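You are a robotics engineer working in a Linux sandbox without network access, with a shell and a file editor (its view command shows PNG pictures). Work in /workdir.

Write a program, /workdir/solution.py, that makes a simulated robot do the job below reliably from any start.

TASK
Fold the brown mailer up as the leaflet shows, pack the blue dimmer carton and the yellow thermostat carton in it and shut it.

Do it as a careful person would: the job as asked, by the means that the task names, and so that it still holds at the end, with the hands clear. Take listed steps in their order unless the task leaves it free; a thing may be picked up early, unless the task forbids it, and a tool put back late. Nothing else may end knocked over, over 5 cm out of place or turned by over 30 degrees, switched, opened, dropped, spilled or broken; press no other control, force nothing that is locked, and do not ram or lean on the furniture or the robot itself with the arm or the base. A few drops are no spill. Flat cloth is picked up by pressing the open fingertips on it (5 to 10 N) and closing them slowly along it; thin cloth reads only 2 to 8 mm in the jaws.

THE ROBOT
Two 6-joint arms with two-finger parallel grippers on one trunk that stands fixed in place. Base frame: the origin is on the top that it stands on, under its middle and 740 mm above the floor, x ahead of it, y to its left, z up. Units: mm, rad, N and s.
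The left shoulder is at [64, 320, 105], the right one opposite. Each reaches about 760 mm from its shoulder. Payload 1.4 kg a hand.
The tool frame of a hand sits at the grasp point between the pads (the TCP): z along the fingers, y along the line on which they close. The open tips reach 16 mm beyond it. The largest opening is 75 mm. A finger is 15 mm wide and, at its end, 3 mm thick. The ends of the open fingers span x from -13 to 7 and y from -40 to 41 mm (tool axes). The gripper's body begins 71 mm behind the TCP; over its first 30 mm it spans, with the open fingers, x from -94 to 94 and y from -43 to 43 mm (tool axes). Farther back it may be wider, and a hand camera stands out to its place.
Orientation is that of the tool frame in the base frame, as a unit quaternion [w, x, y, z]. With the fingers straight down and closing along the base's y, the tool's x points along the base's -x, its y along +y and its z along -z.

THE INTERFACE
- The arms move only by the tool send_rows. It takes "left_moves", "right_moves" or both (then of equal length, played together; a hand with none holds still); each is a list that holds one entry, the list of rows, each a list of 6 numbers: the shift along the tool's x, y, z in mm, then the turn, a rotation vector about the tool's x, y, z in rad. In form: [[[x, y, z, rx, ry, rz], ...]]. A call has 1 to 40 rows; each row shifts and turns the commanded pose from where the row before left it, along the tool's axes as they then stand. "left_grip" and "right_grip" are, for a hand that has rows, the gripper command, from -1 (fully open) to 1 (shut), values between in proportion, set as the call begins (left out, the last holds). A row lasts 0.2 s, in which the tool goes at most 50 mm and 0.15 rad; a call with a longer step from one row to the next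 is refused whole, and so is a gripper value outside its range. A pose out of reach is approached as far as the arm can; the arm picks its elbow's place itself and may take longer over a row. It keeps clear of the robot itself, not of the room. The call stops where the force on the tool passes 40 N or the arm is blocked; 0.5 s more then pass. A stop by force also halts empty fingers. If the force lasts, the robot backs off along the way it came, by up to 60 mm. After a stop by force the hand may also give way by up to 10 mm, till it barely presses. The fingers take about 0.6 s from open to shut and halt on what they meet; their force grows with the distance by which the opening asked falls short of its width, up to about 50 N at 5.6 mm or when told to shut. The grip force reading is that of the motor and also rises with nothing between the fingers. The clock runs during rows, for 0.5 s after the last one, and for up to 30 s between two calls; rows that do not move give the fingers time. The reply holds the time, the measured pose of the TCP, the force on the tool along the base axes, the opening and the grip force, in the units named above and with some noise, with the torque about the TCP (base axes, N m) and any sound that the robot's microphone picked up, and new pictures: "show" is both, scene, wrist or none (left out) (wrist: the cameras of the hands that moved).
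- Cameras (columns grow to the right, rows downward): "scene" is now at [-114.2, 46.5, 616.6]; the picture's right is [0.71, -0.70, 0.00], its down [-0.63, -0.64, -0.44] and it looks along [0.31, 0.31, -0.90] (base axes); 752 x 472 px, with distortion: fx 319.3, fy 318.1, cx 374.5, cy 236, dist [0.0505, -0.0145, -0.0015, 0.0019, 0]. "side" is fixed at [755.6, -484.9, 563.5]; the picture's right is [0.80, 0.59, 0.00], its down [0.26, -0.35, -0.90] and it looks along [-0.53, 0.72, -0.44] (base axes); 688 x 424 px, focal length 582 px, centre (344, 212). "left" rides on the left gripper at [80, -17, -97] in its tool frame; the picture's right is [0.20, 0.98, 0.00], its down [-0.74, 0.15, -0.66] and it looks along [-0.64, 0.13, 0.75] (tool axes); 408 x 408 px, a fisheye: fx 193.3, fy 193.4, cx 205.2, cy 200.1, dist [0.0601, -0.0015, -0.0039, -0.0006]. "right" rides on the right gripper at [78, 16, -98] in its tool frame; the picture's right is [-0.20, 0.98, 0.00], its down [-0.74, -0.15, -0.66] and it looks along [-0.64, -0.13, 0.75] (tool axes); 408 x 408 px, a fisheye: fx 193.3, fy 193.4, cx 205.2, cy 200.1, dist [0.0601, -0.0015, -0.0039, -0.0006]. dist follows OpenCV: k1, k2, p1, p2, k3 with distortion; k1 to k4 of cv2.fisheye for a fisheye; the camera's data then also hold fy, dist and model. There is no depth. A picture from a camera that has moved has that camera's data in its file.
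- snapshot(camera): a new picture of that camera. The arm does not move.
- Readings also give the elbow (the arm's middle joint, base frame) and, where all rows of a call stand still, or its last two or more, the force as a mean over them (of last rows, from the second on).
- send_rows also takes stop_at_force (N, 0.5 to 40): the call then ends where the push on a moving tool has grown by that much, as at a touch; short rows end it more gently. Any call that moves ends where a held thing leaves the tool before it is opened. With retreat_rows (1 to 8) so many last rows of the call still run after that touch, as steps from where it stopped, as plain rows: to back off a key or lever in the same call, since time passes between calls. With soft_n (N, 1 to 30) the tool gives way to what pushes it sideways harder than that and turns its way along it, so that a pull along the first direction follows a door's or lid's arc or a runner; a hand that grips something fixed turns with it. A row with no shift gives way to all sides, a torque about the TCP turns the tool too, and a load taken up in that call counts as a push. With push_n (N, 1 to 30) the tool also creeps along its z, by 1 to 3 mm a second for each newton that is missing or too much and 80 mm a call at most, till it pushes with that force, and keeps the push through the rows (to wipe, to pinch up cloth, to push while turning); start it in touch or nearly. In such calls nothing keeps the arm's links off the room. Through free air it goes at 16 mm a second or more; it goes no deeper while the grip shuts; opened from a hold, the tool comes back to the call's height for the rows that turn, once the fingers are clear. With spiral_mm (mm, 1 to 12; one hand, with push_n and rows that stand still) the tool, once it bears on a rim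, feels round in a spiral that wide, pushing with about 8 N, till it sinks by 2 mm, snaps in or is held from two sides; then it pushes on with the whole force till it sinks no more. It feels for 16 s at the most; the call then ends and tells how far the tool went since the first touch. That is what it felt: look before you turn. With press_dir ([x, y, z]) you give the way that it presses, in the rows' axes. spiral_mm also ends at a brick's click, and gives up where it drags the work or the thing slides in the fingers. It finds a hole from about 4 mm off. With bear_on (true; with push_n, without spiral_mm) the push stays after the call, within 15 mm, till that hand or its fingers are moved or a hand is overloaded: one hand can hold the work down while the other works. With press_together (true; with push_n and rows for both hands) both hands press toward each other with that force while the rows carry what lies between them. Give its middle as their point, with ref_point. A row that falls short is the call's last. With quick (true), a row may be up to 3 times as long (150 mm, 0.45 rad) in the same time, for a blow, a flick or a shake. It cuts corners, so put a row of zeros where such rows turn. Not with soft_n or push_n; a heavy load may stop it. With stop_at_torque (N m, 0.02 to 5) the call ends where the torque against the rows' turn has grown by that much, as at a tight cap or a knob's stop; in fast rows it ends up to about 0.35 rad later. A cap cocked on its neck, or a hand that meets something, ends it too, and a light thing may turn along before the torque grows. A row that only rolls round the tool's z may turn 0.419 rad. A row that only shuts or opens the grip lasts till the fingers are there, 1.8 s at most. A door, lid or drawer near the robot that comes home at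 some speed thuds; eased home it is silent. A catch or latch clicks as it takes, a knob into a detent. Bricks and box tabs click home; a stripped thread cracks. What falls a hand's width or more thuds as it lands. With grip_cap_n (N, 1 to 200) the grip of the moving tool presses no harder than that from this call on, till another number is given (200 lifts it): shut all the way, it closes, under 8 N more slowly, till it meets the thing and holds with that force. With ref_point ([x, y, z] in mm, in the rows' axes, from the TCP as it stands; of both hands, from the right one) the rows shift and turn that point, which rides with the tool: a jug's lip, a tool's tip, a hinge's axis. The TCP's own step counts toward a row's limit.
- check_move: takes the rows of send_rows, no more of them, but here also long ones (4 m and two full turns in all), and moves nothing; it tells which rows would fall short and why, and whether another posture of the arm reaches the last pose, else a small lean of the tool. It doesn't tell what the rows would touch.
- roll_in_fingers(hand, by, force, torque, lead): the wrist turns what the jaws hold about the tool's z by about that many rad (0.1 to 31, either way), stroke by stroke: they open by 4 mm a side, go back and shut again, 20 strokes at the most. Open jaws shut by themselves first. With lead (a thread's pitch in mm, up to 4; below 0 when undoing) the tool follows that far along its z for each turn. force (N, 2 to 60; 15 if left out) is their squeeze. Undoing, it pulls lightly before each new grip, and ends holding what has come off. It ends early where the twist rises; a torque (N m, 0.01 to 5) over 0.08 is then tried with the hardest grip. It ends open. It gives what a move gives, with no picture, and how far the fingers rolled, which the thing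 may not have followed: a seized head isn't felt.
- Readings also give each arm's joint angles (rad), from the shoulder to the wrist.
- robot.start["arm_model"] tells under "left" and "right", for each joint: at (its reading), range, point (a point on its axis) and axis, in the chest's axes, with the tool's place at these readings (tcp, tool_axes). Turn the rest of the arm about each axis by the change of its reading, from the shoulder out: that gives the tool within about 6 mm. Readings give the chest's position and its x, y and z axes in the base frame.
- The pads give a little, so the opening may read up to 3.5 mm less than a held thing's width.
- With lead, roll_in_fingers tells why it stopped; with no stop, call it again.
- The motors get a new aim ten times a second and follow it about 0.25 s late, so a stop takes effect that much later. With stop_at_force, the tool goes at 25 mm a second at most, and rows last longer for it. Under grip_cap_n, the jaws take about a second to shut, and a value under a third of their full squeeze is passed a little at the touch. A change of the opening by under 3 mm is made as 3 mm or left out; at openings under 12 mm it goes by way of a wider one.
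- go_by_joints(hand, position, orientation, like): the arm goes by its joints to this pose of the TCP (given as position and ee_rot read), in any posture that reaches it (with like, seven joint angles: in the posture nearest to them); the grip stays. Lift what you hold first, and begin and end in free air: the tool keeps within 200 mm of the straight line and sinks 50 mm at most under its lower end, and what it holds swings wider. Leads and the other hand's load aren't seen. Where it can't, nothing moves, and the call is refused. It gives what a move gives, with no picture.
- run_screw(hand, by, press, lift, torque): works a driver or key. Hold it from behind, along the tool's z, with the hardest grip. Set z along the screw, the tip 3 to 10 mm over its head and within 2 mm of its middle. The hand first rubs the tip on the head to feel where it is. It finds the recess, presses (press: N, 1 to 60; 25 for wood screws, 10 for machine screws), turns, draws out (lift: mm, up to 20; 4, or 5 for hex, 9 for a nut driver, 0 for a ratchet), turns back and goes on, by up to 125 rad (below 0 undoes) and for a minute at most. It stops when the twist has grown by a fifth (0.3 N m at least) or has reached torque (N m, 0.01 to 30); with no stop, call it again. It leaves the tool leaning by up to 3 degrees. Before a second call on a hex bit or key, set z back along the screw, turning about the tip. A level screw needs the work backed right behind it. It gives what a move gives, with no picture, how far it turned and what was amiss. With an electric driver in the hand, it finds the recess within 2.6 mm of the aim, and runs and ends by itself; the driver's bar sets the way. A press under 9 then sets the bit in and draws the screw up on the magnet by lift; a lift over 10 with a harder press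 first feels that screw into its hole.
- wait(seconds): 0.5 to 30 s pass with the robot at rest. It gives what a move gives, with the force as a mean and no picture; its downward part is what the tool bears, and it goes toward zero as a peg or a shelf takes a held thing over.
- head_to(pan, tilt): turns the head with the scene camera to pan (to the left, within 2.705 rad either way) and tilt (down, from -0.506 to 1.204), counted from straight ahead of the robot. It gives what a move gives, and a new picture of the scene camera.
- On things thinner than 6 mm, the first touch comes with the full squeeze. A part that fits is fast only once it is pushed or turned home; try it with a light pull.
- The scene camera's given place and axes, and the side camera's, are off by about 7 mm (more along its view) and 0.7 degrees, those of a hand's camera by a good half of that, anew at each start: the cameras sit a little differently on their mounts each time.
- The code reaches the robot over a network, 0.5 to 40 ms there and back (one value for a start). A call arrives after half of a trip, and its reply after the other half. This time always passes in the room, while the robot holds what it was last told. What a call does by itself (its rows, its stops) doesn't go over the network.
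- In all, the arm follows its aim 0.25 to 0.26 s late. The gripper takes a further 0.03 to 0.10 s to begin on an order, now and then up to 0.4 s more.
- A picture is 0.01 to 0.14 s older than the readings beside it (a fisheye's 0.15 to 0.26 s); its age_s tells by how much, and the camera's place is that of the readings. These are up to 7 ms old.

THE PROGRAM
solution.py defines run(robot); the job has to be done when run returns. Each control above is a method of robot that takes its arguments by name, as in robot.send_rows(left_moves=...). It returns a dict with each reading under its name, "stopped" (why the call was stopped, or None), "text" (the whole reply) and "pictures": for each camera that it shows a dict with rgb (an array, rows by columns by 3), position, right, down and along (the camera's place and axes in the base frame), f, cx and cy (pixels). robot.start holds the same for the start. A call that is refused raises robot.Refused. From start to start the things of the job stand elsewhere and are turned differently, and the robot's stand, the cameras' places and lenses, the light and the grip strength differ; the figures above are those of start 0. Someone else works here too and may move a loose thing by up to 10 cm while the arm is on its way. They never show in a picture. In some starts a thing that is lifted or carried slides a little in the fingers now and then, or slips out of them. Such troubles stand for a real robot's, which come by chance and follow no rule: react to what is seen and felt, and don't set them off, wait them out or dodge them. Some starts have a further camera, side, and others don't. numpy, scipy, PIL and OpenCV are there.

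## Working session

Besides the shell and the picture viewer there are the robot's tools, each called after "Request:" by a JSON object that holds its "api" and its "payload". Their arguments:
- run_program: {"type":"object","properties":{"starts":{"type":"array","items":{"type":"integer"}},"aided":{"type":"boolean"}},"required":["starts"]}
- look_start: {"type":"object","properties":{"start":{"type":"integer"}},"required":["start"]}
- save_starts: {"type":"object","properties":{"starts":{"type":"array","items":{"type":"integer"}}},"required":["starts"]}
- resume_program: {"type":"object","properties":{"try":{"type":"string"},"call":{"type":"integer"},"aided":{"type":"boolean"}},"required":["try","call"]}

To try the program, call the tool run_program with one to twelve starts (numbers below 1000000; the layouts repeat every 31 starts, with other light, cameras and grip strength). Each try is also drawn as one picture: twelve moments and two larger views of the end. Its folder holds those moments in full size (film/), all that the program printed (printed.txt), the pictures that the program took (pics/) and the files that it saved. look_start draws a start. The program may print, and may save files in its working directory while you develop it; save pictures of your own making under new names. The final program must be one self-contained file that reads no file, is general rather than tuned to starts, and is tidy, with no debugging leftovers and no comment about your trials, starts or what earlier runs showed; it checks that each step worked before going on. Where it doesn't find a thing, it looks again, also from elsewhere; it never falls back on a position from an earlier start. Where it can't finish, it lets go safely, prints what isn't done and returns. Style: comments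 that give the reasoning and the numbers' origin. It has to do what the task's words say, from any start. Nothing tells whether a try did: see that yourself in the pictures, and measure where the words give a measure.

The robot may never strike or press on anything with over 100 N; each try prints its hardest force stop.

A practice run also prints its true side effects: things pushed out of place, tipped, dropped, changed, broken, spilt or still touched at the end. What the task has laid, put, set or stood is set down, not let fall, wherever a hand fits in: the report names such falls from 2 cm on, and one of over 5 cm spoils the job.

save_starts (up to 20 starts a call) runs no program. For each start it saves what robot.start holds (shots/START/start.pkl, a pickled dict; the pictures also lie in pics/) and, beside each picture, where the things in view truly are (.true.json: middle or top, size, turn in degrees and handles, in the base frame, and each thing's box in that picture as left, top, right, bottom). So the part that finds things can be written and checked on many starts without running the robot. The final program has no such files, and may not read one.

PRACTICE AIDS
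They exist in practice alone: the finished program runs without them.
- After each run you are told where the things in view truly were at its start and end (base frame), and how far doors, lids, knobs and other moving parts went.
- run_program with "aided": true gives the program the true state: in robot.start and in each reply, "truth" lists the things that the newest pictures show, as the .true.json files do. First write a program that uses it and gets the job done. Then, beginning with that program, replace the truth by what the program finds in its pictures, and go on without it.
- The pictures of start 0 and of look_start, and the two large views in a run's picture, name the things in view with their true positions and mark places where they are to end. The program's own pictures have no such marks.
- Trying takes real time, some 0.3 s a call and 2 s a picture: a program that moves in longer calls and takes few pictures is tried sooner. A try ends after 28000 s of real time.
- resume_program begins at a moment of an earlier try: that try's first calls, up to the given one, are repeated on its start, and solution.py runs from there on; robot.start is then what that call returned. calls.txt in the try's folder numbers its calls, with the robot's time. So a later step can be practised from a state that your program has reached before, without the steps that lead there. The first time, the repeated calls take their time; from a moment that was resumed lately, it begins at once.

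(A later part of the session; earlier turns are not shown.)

```bash
cd /workdir; cat src/f_fold.py
```

```text
# ------------------------------------------------------------------ folding

SET = 25      # rows: held for 5 s, a crease comes to rest at 0.6 of the angle that it was bent to


class Rehearsal:
    """Stands in for the Body, moves nothing, and notes the worst strain of a step. That is 0 if it can be done as written,
    and 1 if a hand has to lean by 12 degrees, or if hand or card all but touch something or leave the table."""

    rehearses = True

    def __init__(self, body, room, obstacles, limit):
        self.arms, self.other, self.room, self.obstacles, self.limit = body.arms, body.other, room, obstacles, limit
        self.strain, self.clicks, self.poses, self.places, self.openings = 0, 0, {}, {}, {}

    def suffer(self, strain):
        self.strain = max(self.strain, strain)
        if strain > self.limit:
            raise Trouble('no room')

    def gaps(self, points):
        return self.obstacles.query(points, distance_upper_bound=70)[0]

    def lay(self, mailer):
        """The mailer lies there, and the hands are away. The finished box is pressed on near its back wall,
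        and work on its lid pushes it back by up to 25 mm."""
        cloud, self.places = mailer.cloud(), {}
        self.suffer((45 - self.room.support([placed(mailer.pose, (0, 62, 0)) if len(mailer.locked) == 2 else cloud.mean(0)])) / 40)
        self.suffer(2.2 - self.gaps(cloud).min() / 12)
        self.suffer(.75 - np.linalg.norm(cloud - MAST[0, :3], axis=1).min() / 80)

    def move(self, paths, grip=(), **_):
        self.openings.update(grip)
        paths = {arm: poses if isinstance(poses, list) else [poses] for arm, poses in paths.items()}
        for poses in zip(*paths.values()):
            for arm, pose in zip(paths, poses):
                if -1 < pose[0][2] < 5:
                    self.suffer((30 - self.room.support([pose[0]])) / 25)
                last, self.poses[arm] = self.poses.get(arm, pose), pose
                if np.linalg.norm(pose[0] - last[0]) > 70:
                    self.suffer(arm.nearest(part_way(last, pose, .5))[1] / (12 * RAD))
                q, lean = arm.nearest(pose)
                self.suffer(lean / (12 * RAD))
                balls, self.places[arm] = arm.balls(q, self.openings.get(arm) or 0), arm_balls(q, arm.shoulder, self.openings.get(arm) or 0)
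                self.suffer(1 - (self.gaps(balls[:, :3]) - balls[:, 3]).min() / 20)
            if len(self.places) == 2:                                     # the robot refuses by where it reads its arms to be
                self.suffer((8 - gap_between(*self.places.values())) / 16)

    def travel(self, arm, pose, opening):
        self.poses[arm] = pose
        self.move({arm: pose}, {arm: opening})

    def touch(self, poses, known=True):
        self.move(poses)

    def wait(self, seconds):
        pass

    def holds(self, arm, least=0):
        return True

    def where(self, arm, expected):
        return expected


class Hand:
    """One hand at the mailer. Steps are written in mailer axes; side = -1 mirrors them in X.
    A waypoint is (point, attitude) or (point, attitude, force). The point is that of the trailing fingertip.
    An attitude is (tilt, toward, camera, pitch): the first three as for tool(), and by the pitch the
    fingertips swing away from the camera's side. Where toward is None, or the attitude is given as the tool's axes,
    the point lies midway between the fingertips."""

    def __init__(self, body, arm, mailer, side):
        self.body, self.arm, self.mailer, self.side, self.opening = body, arm, mailer, side, 0

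    def partner(self):
        return Hand(self.body, self.body.other(self.arm), self.mailer, self.side)

    def axes(self):
        return rot_z(self.mailer.pose[2]) @ np.diag([self.side, 1, 1])

    def pose(self, point, attitude, force=None):
        R = attitude
        if isinstance(attitude, tuple):
            tilt, toward, camera, pitch = attitude
            R = tool(tilt, toward or 0, camera) @ rot([0, -pitch * RAD, 0])
            if toward is not None:
                point = point + R[:, 1] * np.sign(R[:2, 1] @ (cosd(toward), sind(toward))) * self.opening / 2
        pose = placed(self.mailer.pose, [0, 0, 0]) + self.axes() @ point, self.axes() @ R * (1, self.side, 1)
        return pose if force is None else self.arm.loaded(pose, self.axes() @ force)

    def miss(self, point, attitude):
        """From a waypoint to where the fingertips are, in mailer axes."""
        expected = self.pose(point, attitude)[0]
        return self.axes().T @ (self.body.where(self.arm, expected) - expected)

    def go(self, *waypoints, opening=None, **options):
        if opening is not None:
            self.opening, options['grip'] = opening, {self.arm: opening}
        self.body.move({self.arm: [self.pose(*w) for w in waypoints]}, **options)

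    def follow(self, *waypoints, **options):
        """Go through waypoints one at a time, and make up at each for what the fingertips fell short by at the last:
        the creases' forces are known only roughly, and the arm is soft. One that is missed by far is tried once more."""
        lag = np.zeros(3)
        for point, attitude, *force in waypoints:
            for _ in range(2):
                self.go((point + lag, attitude, *force), **options)
                miss = self.miss(point, attitude)
                lag -= .8 * miss
                lag *= min(1, 30 / (np.linalg.norm(lag) + 1e-9))
                if np.linalg.norm(miss) < 9:
                    break
        return lag

    def reach(self, point, attitude, opening=0):
        self.opening = opening or 0
        self.body.travel(self.arm, self.pose(point, attitude), opening)

    def touch(self, point, attitude, known=True):
        self.body.touch({self.arm: self.pose(point, attitude)}, known)

    def bear(self, point, attitude, force):
        """Set the fingertips on the card from right above and press on it."""
        self.go((point + 8 * UP, attitude), step=15, rest=0)
        self.go((point, attitude), (point, attitude, force), step=7)

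    def grip(self, point, attitude, what):
        self.go((point, attitude), opening=0, rest=3)
        if not self.body.holds(self.arm):
            raise Trouble(f'the fingers missed the {what}')


def hand_at(body, mailer, side):
    """The hand that works on one side of the mailer, when its lid is away from the robot."""
    return Hand(body, body.arms[side > 0], mailer, side)


class Crease:
    """A level crease, by one of its points and the way in which its panel lies when flat."""

    def __init__(self, point, away, height=MID):
        self.point, self.away = vec(*point, height), vec(*away, 0)

    def ray(self, angle):
        return self.away * cosd(angle) + UP * sind(angle)

    def at(self, angle, radius, outside=0):
        """A point of the panel when it is folded to `angle`, or a point so far off its outer side."""
        return self.point + self.ray(angle) * radius - self.ray(angle + 90) * outside

    def push(self, angle, radius, attitude, force=0, down=0):
        """The waypoint of a fingertip that pushes the panel to `angle`."""
        return self.at(angle, radius, 3), attitude, self.ray(angle + 90) * force - down * UP


def prise(hand, crease, length, angle, ways):
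    """Lift a flap that lies flat by its bare edge, far enough to leave it standing a little open. No fingertip fits under
    the card, so it is pushed against the edge, over thrice as hard as it has to lift, and holds by friction.
    The ways (attitude, opening, push) are tried in turn."""
    def edge(a, push, lift, inward=0):
        return crease.at(a, length + 2 - inward, .5), attitude, crease.ray(a + 90) * lift - crease.ray(a) * push

    before = crease.at(0, length + 14, .5)
    for attitude, opening, push in ways:
        if opening != hand.opening:
            hand.go((before + 25 * UP, attitude), opening=opening, rest=2)
        hand.touch(before, attitude)
        # It slides up to the edge while it bears on the table, so that it meets the edge at its very foot.
        hand.go((before, attitude, -4 * UP), edge(0, 4, -4, 8), edge(0, push, -4), step=8)
        hand.go(*(edge(a, push, 3) for a in np.linspace(0, angle, 4)[1:]), step=14)
        # Had it slipped off, the push would have carried the hand some 4 mm a newton past the edge.
        point, _, force = edge(angle, push, 3)
        ray = point + hand.miss(point, attitude) - crease.point
        held, short = np.linalg.norm(ray) > length - 2 * push, angle * RAD - np.arctan2(ray[2], ray @ crease.away)
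        hand.body.note(f'prised {opening} {held}')
        if held and short > 4 * RAD:
            hand.go((point + crease.ray(angle + 90) * min(1.2 * short * length, 22), attitude, force), step=10)
        back = [edge(angle - 8, 0, 0)] if held else [(edge(min(angle + 15, 42), 0, 0)[0], attitude)]
        hand.go(*back, (edge(angle - 8, 0, 0, -20 - opening / 2)[0], attitude), (before + (8 + opening / 2) * crease.away + 25 * UP, attitude),
                step=20)
        if held:
            return
    raise Trouble('a flap could not be lifted by its edge')


def take_edge(hand, crease, length, attitude, depth, what):
    """Grip a panel whose edge stands off the table. The wide jaws come down round the edge, which may stand up to 30 degrees
    high. The hand cannot lie flatter than 36 degrees, so one finger then goes under the edge and lifts the panel that far."""
    hand.opening = 72
    hand.go((crease.at(0, length + 17) + 60 * UP, attitude), rest=0)
    hand.go((crease.at(0, length + 14) + 50 * UP, attitude), (crease.at(0, length + 16) + 9 * UP, attitude), step=12, rest=0, opening=72)
    hand.go((crease.at(0, length - 16) + 9 * UP, attitude), step=10, rest=0, opening=50)
    hand.go(*((crease.at(a, length - 25), attitude) for a in (12, 24, 36)), (crease.at(36, length - depth), attitude), step=16)
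    hand.body.note('under')
    hand.grip(crease.at(38, length - depth), attitude, what)


def press_over(wall, toward, pitch, tilts):
    """Waypoints that press a wall on to 155 degrees, from where it springs back to upright. From 140 degrees on its
    ears bear on the side flaps, so that takes 30 N; the push is kept so steep that the mailer does not slide."""
    return [wall.push(a, 50, (tilt, toward, 0, pitch), force, down)
            for tilt, (a, force, down) in zip(tilts, ((135, 5, 4), (146, 12, 5), (155, 24, 4)))]


def lid_side(mailer):
    """The walls are raised with the lid to the robot's right (1) or to its left (-1)."""
    return 1 if np.cos(mailer.pose[2]) < 0 else -1


def raise_back_wall(body, mailer):
    """Stand the back wall up, and leave the front wall a little open."""
    side = lid_side(mailer)
    front, back = (Hand(body, arm, mailer, side) for arm in body.arms[::side])
    floor, front_wall, back_wall = Crease((-52, 59), (0, -1)), Crease((-52, -59), (0, -1)), Crease((-15, 59), (0, 1))

    # The back wall's crease is broken first, by lifting the floor. A crease is weaker once it has been bent;
    # lifted from the lid's end, the lid's own crease would give and the wall would never rise.
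    on_wall, steep, upright = vec(-20, 92, 4), (15, -90, 0, 8), (4, 90, 0, 3)
    unbroken = mailer.angles['back'] < 28                             # else an earlier try has got farther
    tilt = mailer.angles['back' if unbroken else 'floor']
    slope = tilt + mailer.angles['front']

    def gripped(angle, tilt=0, radius=30):
        return floor.at(tilt, 118) + front_wall.ray(angle) * radius, (90 - angle, 90, 0, 8)

    waiting = [(vec(0, 220, 150), (25, -90, 0, 15)), (vec(0, 310, 110), (40, -90, 0, 20))]
    back.reach(*((on_wall + 45 * UP, steep) if unbroken else waiting[1]))
    front.reach(*((floor.at(0, 210) + 45 * UP, upright) if slope < 12 else (gripped(slope, tilt, 95)[0], gripped(max(slope, 38))[1], 50)))
    if unbroken:
        back.bear(on_wall, steep, vec(0, -5, -26))
    if unbroken and slope < 12:
        ways = [(upright, 0, 11), ((9, 90, 0, 3), 56, 11), ((9, 90, 0, 3), 0, 13)]
        prise(front, floor, 180.3, 39, ways[body.variant():])
    # That leaves the front wall's edge in the air. Gripped and brought down again, it holds the mailer.
    if slope >= 38:
        front.go((gripped(slope, tilt)[0] - 25 * front_wall.ray(slope + 90), gripped(slope)[1]), step=15)
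        front.grip(*gripped(slope, tilt), 'front wall')
    elif unbroken:
        take_edge(front, floor, 180.3, gripped(38)[1], 32, 'front wall')
    else:
        take_edge(front, Crease(floor.at(tilt, 118)[:2], (0, -1), floor.at(tilt, 118)[2]), 62.3, gripped(38)[1], 32, 'front wall')
    tilts = (38, 25, 12) if unbroken else (tilt * .66, tilt * .33)
    front.go(*(gripped(40, tilt) for tilt in (*tilts, 0)), (*gripped(40), -5 * UP), step=12)
    if unbroken:
        back.go((on_wall, steep), (on_wall + 60 * UP, steep), *waiting)
    front.go((*gripped(55), vec(0, 8, -20)), step=10)
    body.note('held')

    # The back wall has no free edge: swung up by the tuck, it leaves room under the lid to push the wall itself.
    chain, low = Crease((10, 59), (0, 1)), (52, -90, 0, 14)

    def swung(angle, radius):
        return chain.at(angle, radius), (min(90 - angle, 54), -90, 0, min(14 + angle / 2, 30))

    if mailer.angles['back'] < 30:
        take_edge(back, chain, 232.5, low, 45, 'tuck')
        back.go(*(swung(a, 187) for a in (50, 65, 80, 95, 80, 65, 50)), step=22, rest=0)
        back.go(swung(48, 186), opening=40, rest=2)
        back.go(swung(46, 265), (vec(10, 305, 110), (48, -90, 0, 25)))
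    back.go((vec(5, 295, 50), low), (vec(0, 250, 35), low), (vec(-15, 130, 22), low), (vec(-15, 90, 42), low), back_wall.push(88, 52, low),
            back_wall.push(105, 52, low, 4), opening=0, step=15)
    body.note('pushed')
    front.go((*gripped(35), vec(0, 10, -16)), step=10)                 # ducks under the lid
    back.go(back_wall.push(120, 51, (44, -90, 0, 14), 4, 2), *press_over(back_wall, -90, 14, (36, 30, 26)), step=7, rest=SET)
    body.note('pressed')
    back.go(*(back_wall.push(a, 50, (tilt, -90, 0, 14)) for a, tilt in ((140, 34), (120, 44), (100, 52))),
            (vec(-15, 110, 45), low), (vec(0, 215, 50), low), step=15)
    front.go(gripped(35), step=12, rest=0)
    front.go((front_wall.at(24, 34, 2), gripped(38)[1]), opening=40, rest=1)
    front.go((front_wall.at(28, 85), gripped(38)[1]), (vec(-30, -190, 55), (40, 90, 0, 8)))
    mailer.angles.update(floor=0, back=88, front=24)


def raise_front_wall(body, mailer):
    """Push the front wall over, from under its raised edge. The holder stands on the floor, before the lid."""
    side = lid_side(mailer)
    hand, holder = (Hand(body, arm, mailer, side) for arm in body.arms[::side])
    wall, low = Crease((-54, -59), (0, -1)), (46, 90, 0, 4)
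    on_floor, steep = vec(61, 6, 4), (18, 180, 0, 18)
    hand.reach(wall.at(0, 95) + 35 * UP, low)
    holder.reach(on_floor + vec(10, 0, 70), steep)
    holder.bear(on_floor, steep, vec(0, -3, -25))
    body.note('held')
    hand.go((wall.at(0, 76) + 11 * UP, low), (wall.at(0, 51) + 11 * UP, low), step=10, rest=0)
    # The push is led downward, which keeps the mailer from turning away, and near the edge, which leaves it room to.
    hand.follow(*(wall.push(a, radius, low, force, down) for a, radius, force, down in (
        (40, 52, 3, 0), (60, 53, 5, 1), (80, 54, 5, 2), (100, 54, 5, 2), (120, 55, 5, 2), (137, 55, 6, 1))), step=8)
    hand.go(wall.push(146, 55, (41, 90, 0, 4), 15, 2), wall.push(150, 55, (41, 90, 0, 4), 24, 2), step=8, rest=SET)
    body.note('pressed')
    hand.go(*(wall.push(a, 50, low) for a in (140, 120, 95)), (wall.at(50, 70), low), (wall.at(40, 120), (35, 90, 0, 8)), step=15)
    holder.go((on_floor, steep), (on_floor + vec(10, 0, 70), steep))
    mailer.angles['front'] = 88


def carry(body, mailer, way, arm, side, x):
    """Take the mailer by its standing front wall and slide it through the poses of a way."""
    hand, wall, angle = Hand(body, arm, mailer, side), Crease((x, -59), (0, -1)), min(mailer.angles['front'], 90)
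    attitude = (90 - angle, 90, 0, 15)
    hand.reach(wall.at(angle, 90, 25), attitude, 50)
    hand.go((wall.at(angle, 35, 25), attitude), step=15, rest=0)
    hand.grip(wall.at(angle, 35), attitude, 'front wall')
    path = []
    for mailer.pose in way:
        path.append(hand.pose(wall.at(angle, 35) + 2 * UP, attitude))
    body.move({hand.arm: path}, step=15)
    hand.go((wall.at(angle, 34, 20), attitude), opening=40, rest=2)
    hand.go((wall.at(angle, 90, 20), attitude))
```

```bash
cd /workdir; cat src/g_side.py src/e_drag.py
```

```text
# ------------------------------------------------------------------ the double side walls

ASTRIDE = (0, None, -90, 15)                                    # a finger on either side of a side wall


@contextmanager
def floor_held(holder):
    """A hand bears on the floor meanwhile. It leans away, since two upright hands need 175 mm between them."""
    point, leaning = vec(-25, -10, 4), (20, 0, -90, 15)
    holder.reach(point + vec(-10, 0, 85), leaning)
    holder.bear(point, leaning, -25 * UP)
    yield
    holder.go((point, leaning), (point + vec(-10, 0, 85), leaning))


@contextmanager
def walls_drawn(holder):
    """A hand holds both long walls upright meanwhile. At rest they may stand 10 degrees open, and then the ears' corners
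    are too high for the side wall to close over. Both far ears fit in one grip, and stroked down they pull the walls in."""
    across = (0, None, -90, 27)
    holder.reach(vec(-99, 4, 90), across, 48)
    lag = holder.follow((vec(-99, 4, 50), across), (vec(-96, 4, 22), across), step=15)
    holder.go((vec(-91, 4, 22) + lag, across), opening=0, rest=6, grip_cap_n=6)
    holder.body.note('gripped ears')
    holder.go((vec(-91, 4, 2) + lag, across), step=3, rest=2)
    holder.go((vec(-91, 4, -2) + lag, across), opening=0, rest=4, grip_cap_n=200)
    holder.body.note('drawn')
    yield
    holder.go((vec(-95, 4, 14), across), opening=40, rest=2)
    holder.go((vec(-98, 4, 90), across))


@contextmanager
def wall_held(holder):
    """A hand grips the finished side wall meanwhile, and bears down on it."""
    point, across = vec(-90, -12, 35), (0, None, -90, 32)
    holder.reach(point + 55 * UP, across, 40)
    holder.go((point, across), step=15, rest=0)
    holder.grip(point, across, 'side wall')
    holder.go((point, across, -10 * UP))
    yield
    holder.go((point, across), opening=30, rest=2)
    holder.go((point + 55 * UP, across))


def fold_ears(body, mailer, side):
    """Sweep both ears of one side round past square, so far that they stay within reach of the outer wall."""
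    def swept(end, angle, attitude, radius=44, behind=5, force=0):
        # Half way up and near the free end: lower, the fingertip wedges under the ear; higher, it tips the wall.
        ray, ahead = vec(cosd(angle), -end * sind(angle), 0), vec(-sind(angle), -end * cosd(angle), 0)
        return vec(90, end * 65, 35) + radius * ray - behind * ahead, attitude, force * ahead

    # The finger always leans 35 degrees or more away from the ear. Pressing the walls has left the ears bent back.
    angles = (0, 25, 50, 75, 100, 125, 148)
    front = [(tilt, toward, -90, 0) for tilt, toward in ((48, 125), (49, 135), (50, 150), (50, 167), (48, 178), (47, 178), (47, 178))]
    back = [(50, 180, -90, 0), (50, 179, -91, 0), (49, 170, -98, 0), (48, 157, -106, 0), (46, 143, -114, 0), (44, 128, -115, 0), (44, 118, -115, 0)]
    hand = hand_at(body, mailer, side)
    hand.reach(vec(175, -40, 65), front[1])
    with floor_held(hand.partner()):
        for end, name, attitudes in zip((-1, 1), side_creases(side), (front, back)):
            if mailer.angles[name] < 70:
                first = min(mailer.angles[name], 0)
                hand.go((vec(178, 50 * end, 50), attitudes[0]), swept(end, first, attitudes[0], 80, 22),
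                        swept(end, first, attitudes[0], 44, 22), step=20, rest=0)
                # A finger that lags is drawn toward the crease, where it has less leverage and lags still more.
                hand.follow(*(swept(end, a, attitude, force=3) for a, attitude in zip(angles, attitudes)), step=10)
                body.wait(2)
                hand.go(swept(end, 105, attitudes[4]), (vec(125, 8 * end, 52), attitudes[3]), (vec(175, 10, 60), back[0]), step=18, rest=0)
                mailer.angles[name] = 82


def right_walls(body, mailer, side):
    """Push the front and back walls upright again: a crease sticks anywhere within 18 degrees short of its rest."""
    hand, low, ahead = hand_at(body, mailer, side), (50, 180, -90, 0), (40, 130, -90, 0)
    hand.reach(vec(165, 135, 105), low)
    with floor_held(hand.partner()):
        hand.go((vec(112, 135, 105), low), rest=0)
        hand.go((vec(112, 62, 108), low), step=12)
        body.note('back')
        hand.go((vec(112, 110, 105), low), (vec(170, 110, 105), low), (vec(160, -70, 105), ahead), (vec(85, -110, 60), ahead),
                (vec(75, -100, 48), ahead), rest=0)
        hand.go((vec(75, -60, 50), ahead, vec(0, 2, 0)), step=10)
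        body.note('front')
        hand.go((vec(80, -95, 52), ahead), (vec(130, -110, 85), ahead), rest=0)
    mailer.angles.update(back=86, front=86)


def crease_side(body, mailer, side):
    """Break the first of the two creases at the top of a side wall. Its spring, and that of the second crease if that is
    left unbroken, is what later drives the tabs into their slots. So the inner wall is gripped right up to it, and bent up."""
    outer, inner, upright = Crease((93.3, -12), (1, 0)), Crease((161, -12), (1, 0)), (4, 180, -90, 3)

    def gripped(lift, angle, beyond=0):
        return outer.at(lift, 63) + outer.ray(angle) * beyond, (90 - angle, 180, -90, 8)

    hand, slant = hand_at(body, mailer, side), (45, 180, -90, 8)
    hand.reach(inner.at(0, 85) + 45 * UP, upright)
    with floor_held(hand.partner()):
        if sum(mailer.angles[name] for name in side_creases(side)[2:]) < 12:
            prise(hand, inner, 62, 52, [(upright, 0, 11)] * 3)
        # A first grip straightens the flap, so that the fingers can slide in along it. Lifted this far, the outer wall
        # stays open enough for a finger to get under it later.
        take_edge(hand, inner, 62, gripped(0, 38)[1], 31, 'inner wall')
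        hand.go(gripped(20, 38, 35), gripped(38, 42, 35), gripped(52, 52, 35), step=14)
        hand.go(gripped(48, 48, 33), opening=14, rest=2)
        hand.go(gripped(46, 46, -5), step=10)
        hand.grip(*gripped(46, 46, -4), 'inner wall')
        body.note('deep')
        hand.go(gripped(40, 65), gripped(30, 95), (*gripped(5, 116), -5 * UP), step=10, rest=12)
        body.note('twisted')
        hand.go(gripped(25, 85), step=12, rest=0)
        hand.go(gripped(25, 80, 20), opening=35, rest=2)
        hand.go(gripped(25, 75, 85))
        # The ears keep the hand from twisting farther; a push does the rest.
        hand.go((vec(215, -12, 85), slant), (vec(195, -12, 54), slant), opening=0, rest=0)
        hand.go(*((vec(x, -12, z), slant, vec(-push, 0, -down)) for x, z, push, down in ((160, 48, 2, 0), (140, 40, 2, 2), (128, 31, 1, 3))),
                step=8, rest=20)
        body.note('pushed over')
        hand.go((vec(145, -12, 48), slant), (vec(200, -12, 68), slant), step=15)
    mailer.angles.update(zip(side_creases(side)[2:], (15, 65, 25)))


def raise_outer_wall(hand):
    """Push the outer wall up from below; it falls back half way. Pushed higher up while it lies low, its top crease would give."""
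    outer, low = Crease((93.3, -15), (1, 0)), (50, 180, -90, 8)
    hand.go((outer.at(0, 92) + 14 * UP, low), (outer.at(0, 80), low, -1 * UP), (outer.at(0, 54), low, vec(-1, 0, -1)), step=10, rest=0, opening=0)
    hand.go(*(outer.push(a, 52, low, 4) for a in (30, 50, 70, 85)), step=10, rest=8)
    hand.body.note('outer up')
    hand.go(outer.push(60, 52, low), (outer.at(25, 85), low), step=15, rest=0)


def roll_over(hand):
    """One finger keeps the outer wall upright, and the other rolls the inner wall down over the ears. That finger
    stays within 20 mm of the wall's top at first: there the first of the two creases bears much the greater moment."""
    slant = (45, 180, -90, 12)
    hand.go((vec(172, -15, 26), slant), opening=40, rest=2)
    hand.go(*((vec(x, -15, z), slant, vec(-push, 0, 0)) for x, z, push in ((146, 36, 2), (125, 41, 3), (104, 44, 3), (96, 44, 4))), step=10)
    hand.body.note('up')
    if hand.miss(vec(96, -15, 44), slant)[2] > 15:
        raise Trouble('the fingers have slipped on to the side wall')
    for opening, x, z, tilt, push, down in ((34, 96, 47, 45, 4, 7), (30, 96, 45, 33, 3, 9), (30, 96, 42, 22, 3, 8), (48, 95, 38, 14, 3, 2),
                                            (38, 95, 26, 8, 3, 3), (31, 96, 18, 3, 0, 5), (26, 96, 13, 0, 0, 6)):
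        waypoint = vec(x, -15, z), (tilt, 180, -90, 15)
        hand.go((*waypoint, vec(-push, 0, -down)), opening=opening, step=8, rest=2)
        if hand.miss(*waypoint)[2] > 28:
            raise Trouble('the inner wall does not go down')


def latch(hand):
    """Get the inner wall's two tabs into their slots. They drag on the floor and have to lift the wall by 3 mm, against the
    fingers' friction; only a hard pinch at the very foot does that. A light one, stroked down, then draws them in."""
    def at(z):
        return vec(90, -15, z), ASTRIDE

    for _ in range(3):
        hand.go(at(14), step=15, rest=0)
        hand.go(at(14), opening=0, rest=5)
        if hand.arm.opening < 12:                     # three layers of card read 9
            break
        hand.go(at(4), opening=hand.arm.opening + 8, rest=2)
    hand.go(at(14), opening=0, rest=3, grip_cap_n=7)
    hand.go(at(-8), step=3, rest=2)
    hand.go(at(12), opening=30, rest=2, grip_cap_n=200)
    hand.go(at(85), rest=0)
    hand.go(at(78), opening=0, rest=2)
    hand.go(at(66), (*at(66), -18 * UP), step=5, rest=2)
    hand.go(at(66), at(90), step=15)


def roll_side(body, mailer, side):
    """Roll a side wall over and latch it. It is fast when its tabs click, or when it has stood by itself and is pressed again."""
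    outer, top, inner = side_creases(side)[2:]
    hand, clicks = hand_at(body, mailer, side), body.clicks
    standing = mailer.angles[outer] > 78 and mailer.angles[top] + mailer.angles[inner] > 140
    hand.reach(*((vec(86, -15, 90), ASTRIDE, 50) if standing else (vec(210, -15, 35), (48, 180, -90, 10))))
    with (wall_held if mailer.locked else walls_drawn)(hand.partner()):
        if not standing:
            raise_outer_wall(hand)
            roll_over(hand)
        latch(hand)
    mailer.angles.update({outer: 90, top: 80, inner: 100})
    if standing or body.clicks > clicks or body.rehearses:
        mailer.lock(side)


# ------------------------------------------------------------------ sliding the blank

# Places on the blank (mailer axes) where a fingertip can bear, 25 mm or more from its edge.
PRESS_POINTS = ([vec(x, y, 4) for x in (-55, 0, 55) for y in range(-95, 266, 45)]
                + [vec(s * x, y, 4) for s in (1, -1) for x in (110, 150, 195) for y in (-28, 28)]
                + [vec(s * 110, y, 4) for s in (1, -1) for y in (-88, 88)])
PIVOT = vec(0, 35, 0)                    # about the middle of the blank's area
TOP_FRICTION = .55                       # of card on the top, from the force that makes it slide


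def between(a, b, u):
    """The blank's pose at the part `u` of a slide from a to b: it turns evenly about its middle."""
    yaw = a[2] + wrap(b[2] - a[2]) * u
    middle = placed(a, PIVOT) * (1 - u) + placed(b, PIVOT) * u
    return np.r_[(middle - rot_z(yaw) @ PIVOT)[:2], yaw]


def bearing_pose(arm, point, turn):
    """Fingertips on a point; the camera is `turn` from facing the shoulder. Fingers that lean the way they are pushed dig in
    like a vaulter's pole, so they lean only as far as reach demands: beyond 400 mm the arm is soft enough to give way."""
    out = point - arm.shoulder
    azimuth = np.arctan2(out[1], out[0]) / RAD
    return point, tool(np.clip((np.hypot(*out[:2]) - 380) / 5, -turn / 9, 45), azimuth, azimuth + 180 + arm.side * turn)


def plan_strokes(body, room, points, a, b):
    """Ways in which the hands can each follow one of the blank's points from a to b, the best first: their poses, by arm."""
    options = {arm: [] for arm in body.arms}
    for point in points:
        way = np.array([placed(between(a, b, u), point) for u in np.linspace(0, 1, 7)])
        for arm in body.arms:
            if room.support(way) > 20 and np.linalg.norm((way - arm.shoulder)[:, :2], axis=1).min() > 185:
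                for turn in (-45, 0, 45, 90):
                    path = [bearing_pose(arm, p, turn) for p in way]
                    ease = arm.room(path[::3] + [(p + 45 * UP, R) for p, R in path[::6]])
                    if ease > .06:
                        options[arm].append((min(ease, .2), way, path, [arm.balls(arm.solve(pose)[0], 0) for pose in path[::2]]))
    # Far apart, the fingertips turn the blank without slipping; side by side, the arms do not cross.
    pairs = [(min(l[0], r[0]) * 500 + min(np.linalg.norm(l[1][0] - r[1][0]), 300), l, r)
             for l in options[body.left] for r in options[body.right] if (l[1] - r[1])[:, 1].min() > 40]
    for _, l, r in sorted(pairs, key=lambda pair: -pair[0]):
        if np.linalg.norm(l[1][0] - r[1][0]) > 130 and all(gap_between(*balls) > 15 for balls in zip(l[3], r[3])):
            yield {body.left: l[2], body.right: r[2]}


def stroke(body, _, paths, press=7):
    """Bear on the blank with both shut hands and slide it along their paths."""
    above = {arm: (path[0][0] + 45 * UP, path[0][1]) for arm, path in paths.items()}
    gaps = {arm: gap_between(arm.balls(arm.nearest(pose)[0], 0), body.other(arm).balls()) for arm, pose in above.items()}
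    first = max(gaps, key=gaps.get)
    if gaps[first] < 25 and not body.rehearses:            # each stands where the other has to go
        body.travel(body.other(first), parked(body.other(first), 300, 330), 0)
    for arm in (first, body.other(first)):
        body.travel(arm, above[arm], 0)
    body.touch({arm: path[0] for arm, path in paths.items()})
    pulled = {}
    for arm, path in paths.items():
        moves = np.gradient([p for p, _ in path], axis=0)
        pulls = moves / np.maximum(np.linalg.norm(moves, axis=1), 2)[:, None] * TOP_FRICTION
        pulled[arm] = [arm.loaded(pose, (pull - UP) * press) for pose, pull in zip(path, pulls)]
    body.move(pulled, step=18)
    # The sideways strain is let out first, or the fingers would flick the blank as they leave it.
    ends = {arm: body.where(arm, path[-1][0]) for arm, path in paths.items()}
    body.move({arm: [(ends[arm] + z * UP, path[-1][1]) for z in (0, 45)] for arm, path in paths.items()})
```

```bash
cd /workdir; cat src/j_job.py
```

```text
# ------------------------------------------------------------------ the job

# The mailer's poses that leave the joints most room: lid to one side while the walls are raised, then away from the robot.
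SIDEWAYS = (vec(285, -15, 196 * RAD), vec(285, 15, -16 * RAD))
FACING = (vec(295, 0, -90 * RAD),)
PARKS = ((230, 400), (200, 470), (330, 450), (120, 520), (300, 330))      # ahead and aside
HEAD = vec(-100, 0, 617)
EASY = .3                                # strain that is not worth moving the mailer for


def apart(a, b):
    """How much two poses of the mailer differ, on the scale of strain: 200 mm or 60 degrees count as one."""
    return np.linalg.norm(a[:2] - b[:2]) / 200 + abs(wrap(a[2] - b[2])) / (60 * RAD)


class Step:
    """A part of the job: how it is done, how to tell that it is, and where. Its place has to suit all `trials`."""

    def __init__(self, name, act, done, places=FACING, trials=None, needed=True):
        self.name, self.act, self.done, self.places, self.trials, self.needed = name, act, done, places, trials or [act], needed
        self.tried_at = []

    def is_open(self, mailer):
        return not self.done(mailer) and (self.needed or len(self.tried_at) < 2)

    def dislike(self, pose):
        """How far a pose is from the ideal; a place where the step has failed more than once counts as farther."""
        failures = sum(np.exp(-(apart(pose, tried) / .25) ** 2) for tried in self.tried_at)
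        return min(apart(pose, ideal) for ideal in self.places) / 2 + .4 * max(failures - 1, 0)


class Job:
    def __init__(self, robot):
        self.body = Body(robot)
        self.survey = Survey(self.body)
        self.cartons = [Carton('blue', 'dimmer', (50, 75, 22), 27), Carton('yellow', 'thermostat', (42, 62, 18), -35)]
        self.mailer = self.room = self.obstacles = None
        self.left_to_do = ['find the mailer']

    # -- looking

    def know(self, mailer):
        self.mailer = mailer
        around = [self.room] + [carton for carton in self.cartons if not (carton.packed or carton.lies_in(mailer) or self.holder(carton))]
        self.body.things = around + [mailer]
        self.obstacles = cKDTree(as_balls(around)[:, :3])

    def holder(self, carton):
        return next((arm for arm in self.body.arms if arm.load is carton), None)

    def others(self):
        """What else may look like card."""
        return self.room.patches

    def park(self, arms, showing, choice=0):
        """Take arms aside, to where they hide least of some points from the head; a later choice takes them elsewhere."""
        things, rays = as_balls(self.body.things), showing - HEAD
        rays /= np.linalg.norm(rays, axis=1)[:, None]
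        for arm in sorted(arms, key=lambda arm: -arm.pose()[0][2]):           # the upper hand is the freer one
            options = []
            for k, place in enumerate(PARKS):
                pose = parked(arm, *place)
                balls = arm.balls(arm.nearest(pose)[0], 75)
                to = balls[:, :3] - HEAD
                hidden = (rays @ to.T > np.sqrt((to ** 2).sum(1) - balls[:, 3] ** 2)).any(1).mean()
                options.append((hidden + max(0, 1 - gap_between(balls, things) / 30) + .01 * k, pose))
            options.sort(key=lambda option: option[0])
            pose = options[min(choice, len(options) - 1)][1]
            if np.linalg.norm(arm.aim()[0] - pose[0]) > 10:
                self.body.travel(arm, pose, None if arm.load else 75)

    def look(self, before=None):
        """See where and how the mailer stands, beginning from what is expected, and from what it was `before`."""
        guesses, found = [self.mailer], []
        for choice in range(3):
            try:
                self.park(self.body.arms, self.mailer.cloud(), choice)
            except Trouble as trouble:
                self.recover(trouble)
            view = self.body.head_view()
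            if before or any(self.mailer.angles.values()):
                mailer, sighting = see_mailer(view, guesses, self.others())
            else:                                                        # nothing has been folded yet
                mailer, sighting = follow_mailer(view, find_blank([view]) or self.mailer, self.others())
            doubt, shown = sighting.doubt(mailer)
            found.append((doubt + max(0, .6 - shown), mailer))
            self.body.seen(mailer, doubt, shown)
            if found[-1][0] < .03:
                break
            guesses = [mailer, before or self.mailer]
        doubt, mailer = min(found, key=lambda pair: pair[0])
        if doubt > .15:
            raise Trouble('the mailer cannot be made out')
        self.know(mailer)

    def glance(self):
        """See, past the arms, whether the mailer has been moved. Gives the view, and how far (mm) its corners have gone."""
        view, before = self.body.head_view(), self.mailer
        mailer, sighting = follow_mailer(view, before, self.others())
        doubt, shown = sighting.doubt(mailer)
        self.body.seen(mailer, doubt, shown)
        if doubt > .05 or shown < .35:
            return view, None
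        return view, mailer

    def check_unmoved(self):
        mailer = self.glance()[1]
        if mailer and apart(mailer.pose, self.mailer.pose) > .1:
            self.mailer.pose = mailer.pose
            raise Trouble('the mailer has been moved')

    def look_round(self):
        """Find the blank and what stands round it. The arms hide a part, so the head looks again once they are aside."""
        def views():
            return [self.body.head_view(pan) for pan in (1, -1, 0)]

        first = views()
        blank = find_blank(first) or find_blank([self.body.head_view(pan) for pan in (1.8, .5, -.5, -1.8)])
        if not blank:
            raise Trouble('the mailer is nowhere to be seen')
        self.room = Room(first, [blank])
        self.know(blank)
        self.calibrate(range(3))
        for view in first:
            view.R, view.t = remounted(view.given, self.body.head_shift)
        second = views()
        self.room = Room(first + second, [follow_mailer(first[-1], blank, ())[0], self.mailer])
        for carton in self.cartons:
            any(carton.find(view, self.room.area(), self.room, self.mailer) for view in second + first)
        self.know(self.mailer)

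    def calibrate(self, numbers):
        """Picture the blank with both hands, and with the head before and after, to be sure that it has lain still."""
        for _ in range(3):
            self.park(self.body.arms, self.mailer.cloud())
            self.know(self.glance()[1] or self.mailer)
            shots = {arm: [] for arm in self.body.arms}
            for arm in self.body.arms:
                for number in numbers:
                    pose = survey_pose(arm, self.mailer, number)
                    if self.strain([lambda body, _: body.travel(arm, pose, 75)], 1, lying=False) < 1:
                        self.body.travel(arm, pose, 75)
                        shots[arm].append((self.body.hand_view(arm), arm.joints()))
                self.park([arm], self.mailer.cloud())
            view, mailer = self.glance()
            if mailer and apart(mailer.pose, self.mailer.pose) < .02:
                self.mailer.pose = self.survey.enter(mailer.pose, view, shots)
                self.body.surveyed(self.survey)
                if min(map(self.survey.count, self.body.arms)) >= 2 * len(self.survey.poses):
                    return
                numbers = [number + len(numbers) for number in numbers]
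            elif not mailer:
                self.look()
        if min(map(self.survey.count, self.body.arms)) < 2:
            raise Trouble('the hands\' cameras cannot make out the blank')

    # -- finding the mailer a place

    def strain(self, acts, limit, pose=None, lying=True):
        """Rehearse acts with the mailer at a pose; gives infinity once the strain passes the limit."""
        mailer, rehearsal = self.mailer.copy(), Rehearsal(self.body, self.room, self.obstacles, limit)
        mailer.pose = mailer.pose if pose is None else pose
        try:
            for act in acts:
                if lying:
                    rehearsal.lay(mailer)
                act(rehearsal, mailer)
        except Trouble:
            return np.inf
        return max(rehearsal.strain, EASY)

    def best_place(self, step, limit):
        """The mailer's pose for a step that costs least in strain and in distance from the ideal, if under the limit."""
        grid = np.mgrid[-90:61:15, -240:241:20, -40:41:10].reshape(3, -1).T * (1, 1, RAD)
        turns = [abs(wrap(ideal[2] - self.mailer.pose[2])) / 40 for ideal in step.places]
        options = [(step.dislike(ideal + off) + turn - min(turns), ideal + off) for ideal, turn in zip(step.places, turns) for off in grid]
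        best = None
        for distance, pose in sorted(options, key=lambda option: option[0]):
            if distance + EASY >= limit:
                break
            cost = distance + self.strain(step.trials, limit - distance, pose)
            if cost < limit:
                best, limit = pose, cost
        return best, limit

    def way_to(self, goal):
        """Poses that lead the mailer to a goal, by a detour if else it would sweep things or tip off the table."""
        start, shape = self.mailer.pose, within(self.mailer.pose, self.mailer.cloud())

        def cost(corners):
            total = 0
            for a, b in zip([start] + corners, corners):
                count = int(apart(a, b) * 8) + 1
                for cloud in (placed(between(a, b, u), shape) for u in np.arange(1, count + 1) / count):
                    near = 30 - min(self.obstacles.query(cloud, distance_upper_bound=30)[0].min(), 30)
                    total += (1 + (near / 8) ** 2 + (max(0, 35 - self.room.support([cloud.mean(0)])) / 8) ** 2) * apart(a, b) / count
            return total

        straight = cost([goal])
        if straight > 1.5 * apart(start, goal) + .3:
            vias = [between(start, goal, u) + (dx, dy, 0) for u in (0, .5, 1) for dx in (-60, 0, 60) for dy in (-120, -60, 0, 60, 120)]
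            via = min(vias, key=lambda via: cost([via, goal]))
            if cost([via, goal]) < .8 * straight:
                return [via, goal]
        return [goal]

    def slide(self, goal, failures):
        """One stroke of both hands toward a pose. They slip a little, so it aims a little farther; after a failure, less far."""
        start, angles = self.mailer.pose, self.mailer.angles
        points = [p for p in PRESS_POINTS if (p[1] < 0 or angles['back'] < 15) and (p[1] > -59 or angles['front'] < 15)]
        for u in (1.15, .7, .5, .35, .25, .15)[failures:]:
            for paths in islice(plan_strokes(self.body, self.room, points, start, between(start, goal, u)), 30):
                if self.strain([partial(stroke, paths=paths)], .6, lying=False) < np.inf:
                    self.body.last_look = self.check_unmoved
                    stroke(self.body, self.mailer, paths)
                    self.mailer.pose = between(start, goal, u * .8)
                    mailer = self.glance()[1]
                    return self.know(mailer) if mailer else self.look()
        raise Trouble('the hands cannot slide the blank')

    def carry(self, corners):
        """Take the mailer along a way, or as much of it as one hand can do."""
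        corners = [self.mailer.pose] + corners
        way = [between(a, b, u) for a, b in zip(corners, corners[1:]) for u in np.linspace(0, 1, int(apart(a, b) * 5) + 2)[1:]]
        for count in (len(way), len(way) // 2 + 1, len(way) // 4 + 1):
            acts = [partial(carry, way=way[:count], arm=arm, side=side, x=x)
                    for arm in self.body.arms if not arm.load for side in (arm.side, -arm.side) for x in (45, 0, -45)]
            strains = [self.strain([act], 1.2, lying=False) for act in acts]
            if min(strains) < np.inf:
                return self.perform(acts[np.argmin(strains)])
        raise Trouble('no hand can move the box')

    def place(self, step):
        """Move the mailer till it lies well for a step."""
        def cost():
            return self.strain(step.trials, 1.7) + step.dislike(self.mailer.pose)

        if self.mailer.angles['lid'] > 22:                               # a lowered lid leaves no wall to take it by
            return
        margin = .15 if self.mailer.angles['front'] > 50 else .25        # carrying is exact, sliding is not
        goal, least = self.best_place(step, min(cost() - margin, 2.5))
        self.body.planned(step, cost(), goal, least)
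        failures = 0
        for moves in range(9 if goal is not None else 0):
            try:
                way = self.way_to(goal)
                self.carry(way) if self.mailer.angles['front'] > 50 else self.slide(way[0], failures)
            except Trouble as trouble:
                failures += 1
                self.recover(trouble)
                self.look()
            if cost() < least + margin + .03 * moves or failures > 3:
                break
            if apart(self.mailer.pose, goal) < .1:                       # it is there, but its flaps stand otherwise than was thought
                goal, least = self.best_place(step, min(cost() - margin, 2.5))
                if goal is None:
                    break
        if cost() == np.inf:
            raise Trouble(f'there is no room to {step.name}')

    # -- doing

    def recover(self, trouble):
        """Let go of the mailer and back off, the upper hand first: the lower one keeps it from springing away."""
        print(trouble)
        self.body.last_look = None
        for arm in sorted(self.body.arms, key=lambda arm: -arm.pose()[0][2]):
            if arm.load and not self.body.holds(arm, arm.load.size[0] - 6):
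                arm.load = None
            point, R = arm.pose()
            if point[2] < 100 or gap_between(arm.balls(), as_balls([self.mailer])) < 5:
                with suppress(Trouble):
                    self.body.move({arm: (point, R)}, rest=3)
                    if not arm.load:
                        self.body.move({arm: (point, R)}, rest=2, grip={arm: min(arm.opening + 20, 75)}, grip_cap_n=200)
                with suppress(Trouble):
                    self.body.move({arm: (point - 55 * R[:, 2] + 10 * UP, R)}, step=15)

    def perform(self, act):
        before, self.body.last_look = self.mailer.copy(), self.check_unmoved
        try:
            act(self.body, self.mailer)
        except Trouble as trouble:
            self.recover(trouble)
        self.body.last_look = None
        self.look(before)

    def find_carton(self, carton):
        pan = 0 if carton.pose is None else np.arctan2(carton.pose[1], carton.pose[0] - HEAD[0])
        for choice, pans in enumerate(([pan], [pan, 1, -1], [0, 1.8, -1.8])):
            self.park(self.body.arms, carton.cloud() if carton.pose is not None else self.mailer.cloud(), choice)
            if any(carton.find(self.body.head_view(pan), self.room.area(), self.room, self.mailer) for pan in pans):
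                return self.know(self.mailer)
        raise Trouble(f'the {carton.name} is nowhere to be seen')

    def fetch(self, carton):
        """Pick a carton up. The hand's own camera has the last word on where it lies."""
        self.find_carton(carton)
        for _ in range(3):
            hand = choose_grasp(self.body, carton)
            arm, expected = hand.arm, carton.pose
            hand.reach(vec(0, 0, 92 if carton.foot == 3 else 62), carton.grasp, min(carton.size[0] + 26, 75))
            around = placed(expected, [(130 * cosd(a), 130 * sind(a), 20) for a in range(0, 360, 45)])
            if not carton.find(self.body.hand_view(arm), around, self.room, self.mailer):
                self.find_carton(carton)
                continue
            carton.pose[2] = expected[2] + wrap(2 * (carton.pose[2] - expected[2])) / 2
            self.body.carton_seen(carton, expected)
            if apart(carton.pose, expected) < .3:
                return take_carton(hand, carton)
        raise Trouble(f'the {carton.name} is not where it was seen')

    def pack(self, carton, body, mailer):
        arm = self.holder(carton)
        if not arm:
            body.last_look = None
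            self.fetch(carton)
            arm, body.last_look = self.holder(carton), self.check_unmoved
        self.know(mailer)
        hand, berth = Hand(body, arm, mailer, 1), vec(carton.berth, 0, 3)
        hand.reach(berth + vec(0, -6, 95), PACKING, None)
        if not body.holds(arm, carton.size[0] - 6):
            raise Trouble(f'the {carton.name} has slipped out')
        set_down(hand, berth, PACKING)
        carton.pose = np.r_[placed(mailer.pose, berth)[:2], mailer.pose[2]]
        self.find_carton(carton)
        carton.packed = carton.lies_in(mailer)

    def stages(self):
        """The leaflet's steps. Within a stage, one that has come undone is done again."""
        def past(angle, *names):
            return lambda mailer: all(mailer.angles[name] > angle for name in names)

        def ears_in(side):
            *ears, outer = side_creases(side)[:3]                        # a raised outer wall hides them
            return lambda mailer: past(55, *ears)(mailer) or past(30, outer)(mailer)

        def creased(side):
            return lambda mailer: sum(mailer.angles[name] for name in side_creases(side)[2:]) > 45

        def over_box(body, mailer):
            for arm in body.arms:
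                Rehearsal.lay(body, mailer)
                Hand(body, arm, mailer, 1).reach(vec(0, -6, 98), PACKING)

        yield [Step('raise the back wall', raise_back_wall, past(62, 'back'), SIDEWAYS, [raise_back_wall, raise_front_wall]),
               Step('raise the front wall', raise_front_wall, past(62, 'front'), SIDEWAYS),
               Step('press the front wall home', raise_front_wall, past(78, 'front'), SIDEWAYS, needed=False)]
        # The side that has less room comes first: creased, it is shorter.
        sides = sorted((1, -1), key=lambda side: self.obstacles.query(vec(295, -200 * side, 0))[0])
        word = {1: 'right', -1: 'left'}
        yield ([Step(f'fold the {word[s]} ears in', partial(fold_ears, side=s), ears_in(s)) for s in sides]
               + [Step(f'crease the {word[s]} side wall', partial(crease_side, side=s), creased(s)) for s in sides]
               + [Step('right the long walls', partial(right_walls, side=sides[1]), past(77, 'front', 'back'), needed=False)]
               + [Step(f'roll the {word[s]} side wall over', partial(roll_side, side=s), lambda mailer, s=s: s in mailer.locked) for s in sides])
        yield [Step(f'pack the {carton.name}', partial(self.pack, carton), lambda _, carton=carton: carton.packed, trials=[over_box])
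               for carton in self.cartons]
        yield [Step('fold the wings and the tuck', fold_lid_flaps, lambda mailer: past(75, 'wing+', 'wing-')(mailer) and past(35, 'tuck')(mailer))]
        # Left to itself the lid springs back to under 55 degrees; only a tuck that is inside the front wall holds it lower.
        yield [Step('lower the lid', lower_lid, past(22, 'lid'), trials=[lower_lid, tuck_in, press_shut]),
               Step('tuck the lid in', tuck_in, past(60, 'lid')), Step('press the lid shut', press_shut, past(84, 'lid'))]

    def do(self):
        self.look_round()
        self.place(next(self.stages())[0])
        self.calibrate(range(3, 6))
        self.work()

    def work(self):
        stages = list(self.stages())
        for k, stage in enumerate(stages):
            while step := next((step for step in stage if step.is_open(self.mailer)), None):
                self.left_to_do = [step.name for step in stage if step.needed and step.is_open(self.mailer)]
                self.left_to_do += [step.name for later in stages[k + 1:] for step in later if step.needed]
                if len(step.tried_at) == 5:
                    raise Trouble(f'could not {step.name}')
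                self.place(step)
                step.tried_at.append(self.mailer.pose)
                self.body.begin(step)
                self.perform(step.act)

    def give_up(self, trouble):
        """Put back what is held and take the hands away."""
        self.recover(trouble)
        for arm in self.body.arms:
            with suppress(Trouble):
                if arm.load:
                    hand = Hand(self.body, arm, arm.load, 1)
                    hand.reach(90 * UP, arm.load.grasp, None)
                    set_down(hand, arm.load.foot * UP, arm.load.grasp)
                if self.mailer:
                    self.park([arm], self.mailer.cloud())
        print('Not done:', '; '.join(self.left_to_do))


def run(robot):
    job = Job(robot)
    try:
        job.do()
        print('The mailer is folded, packed and shut.')
    except Trouble as trouble:
        job.give_up(trouble)
```

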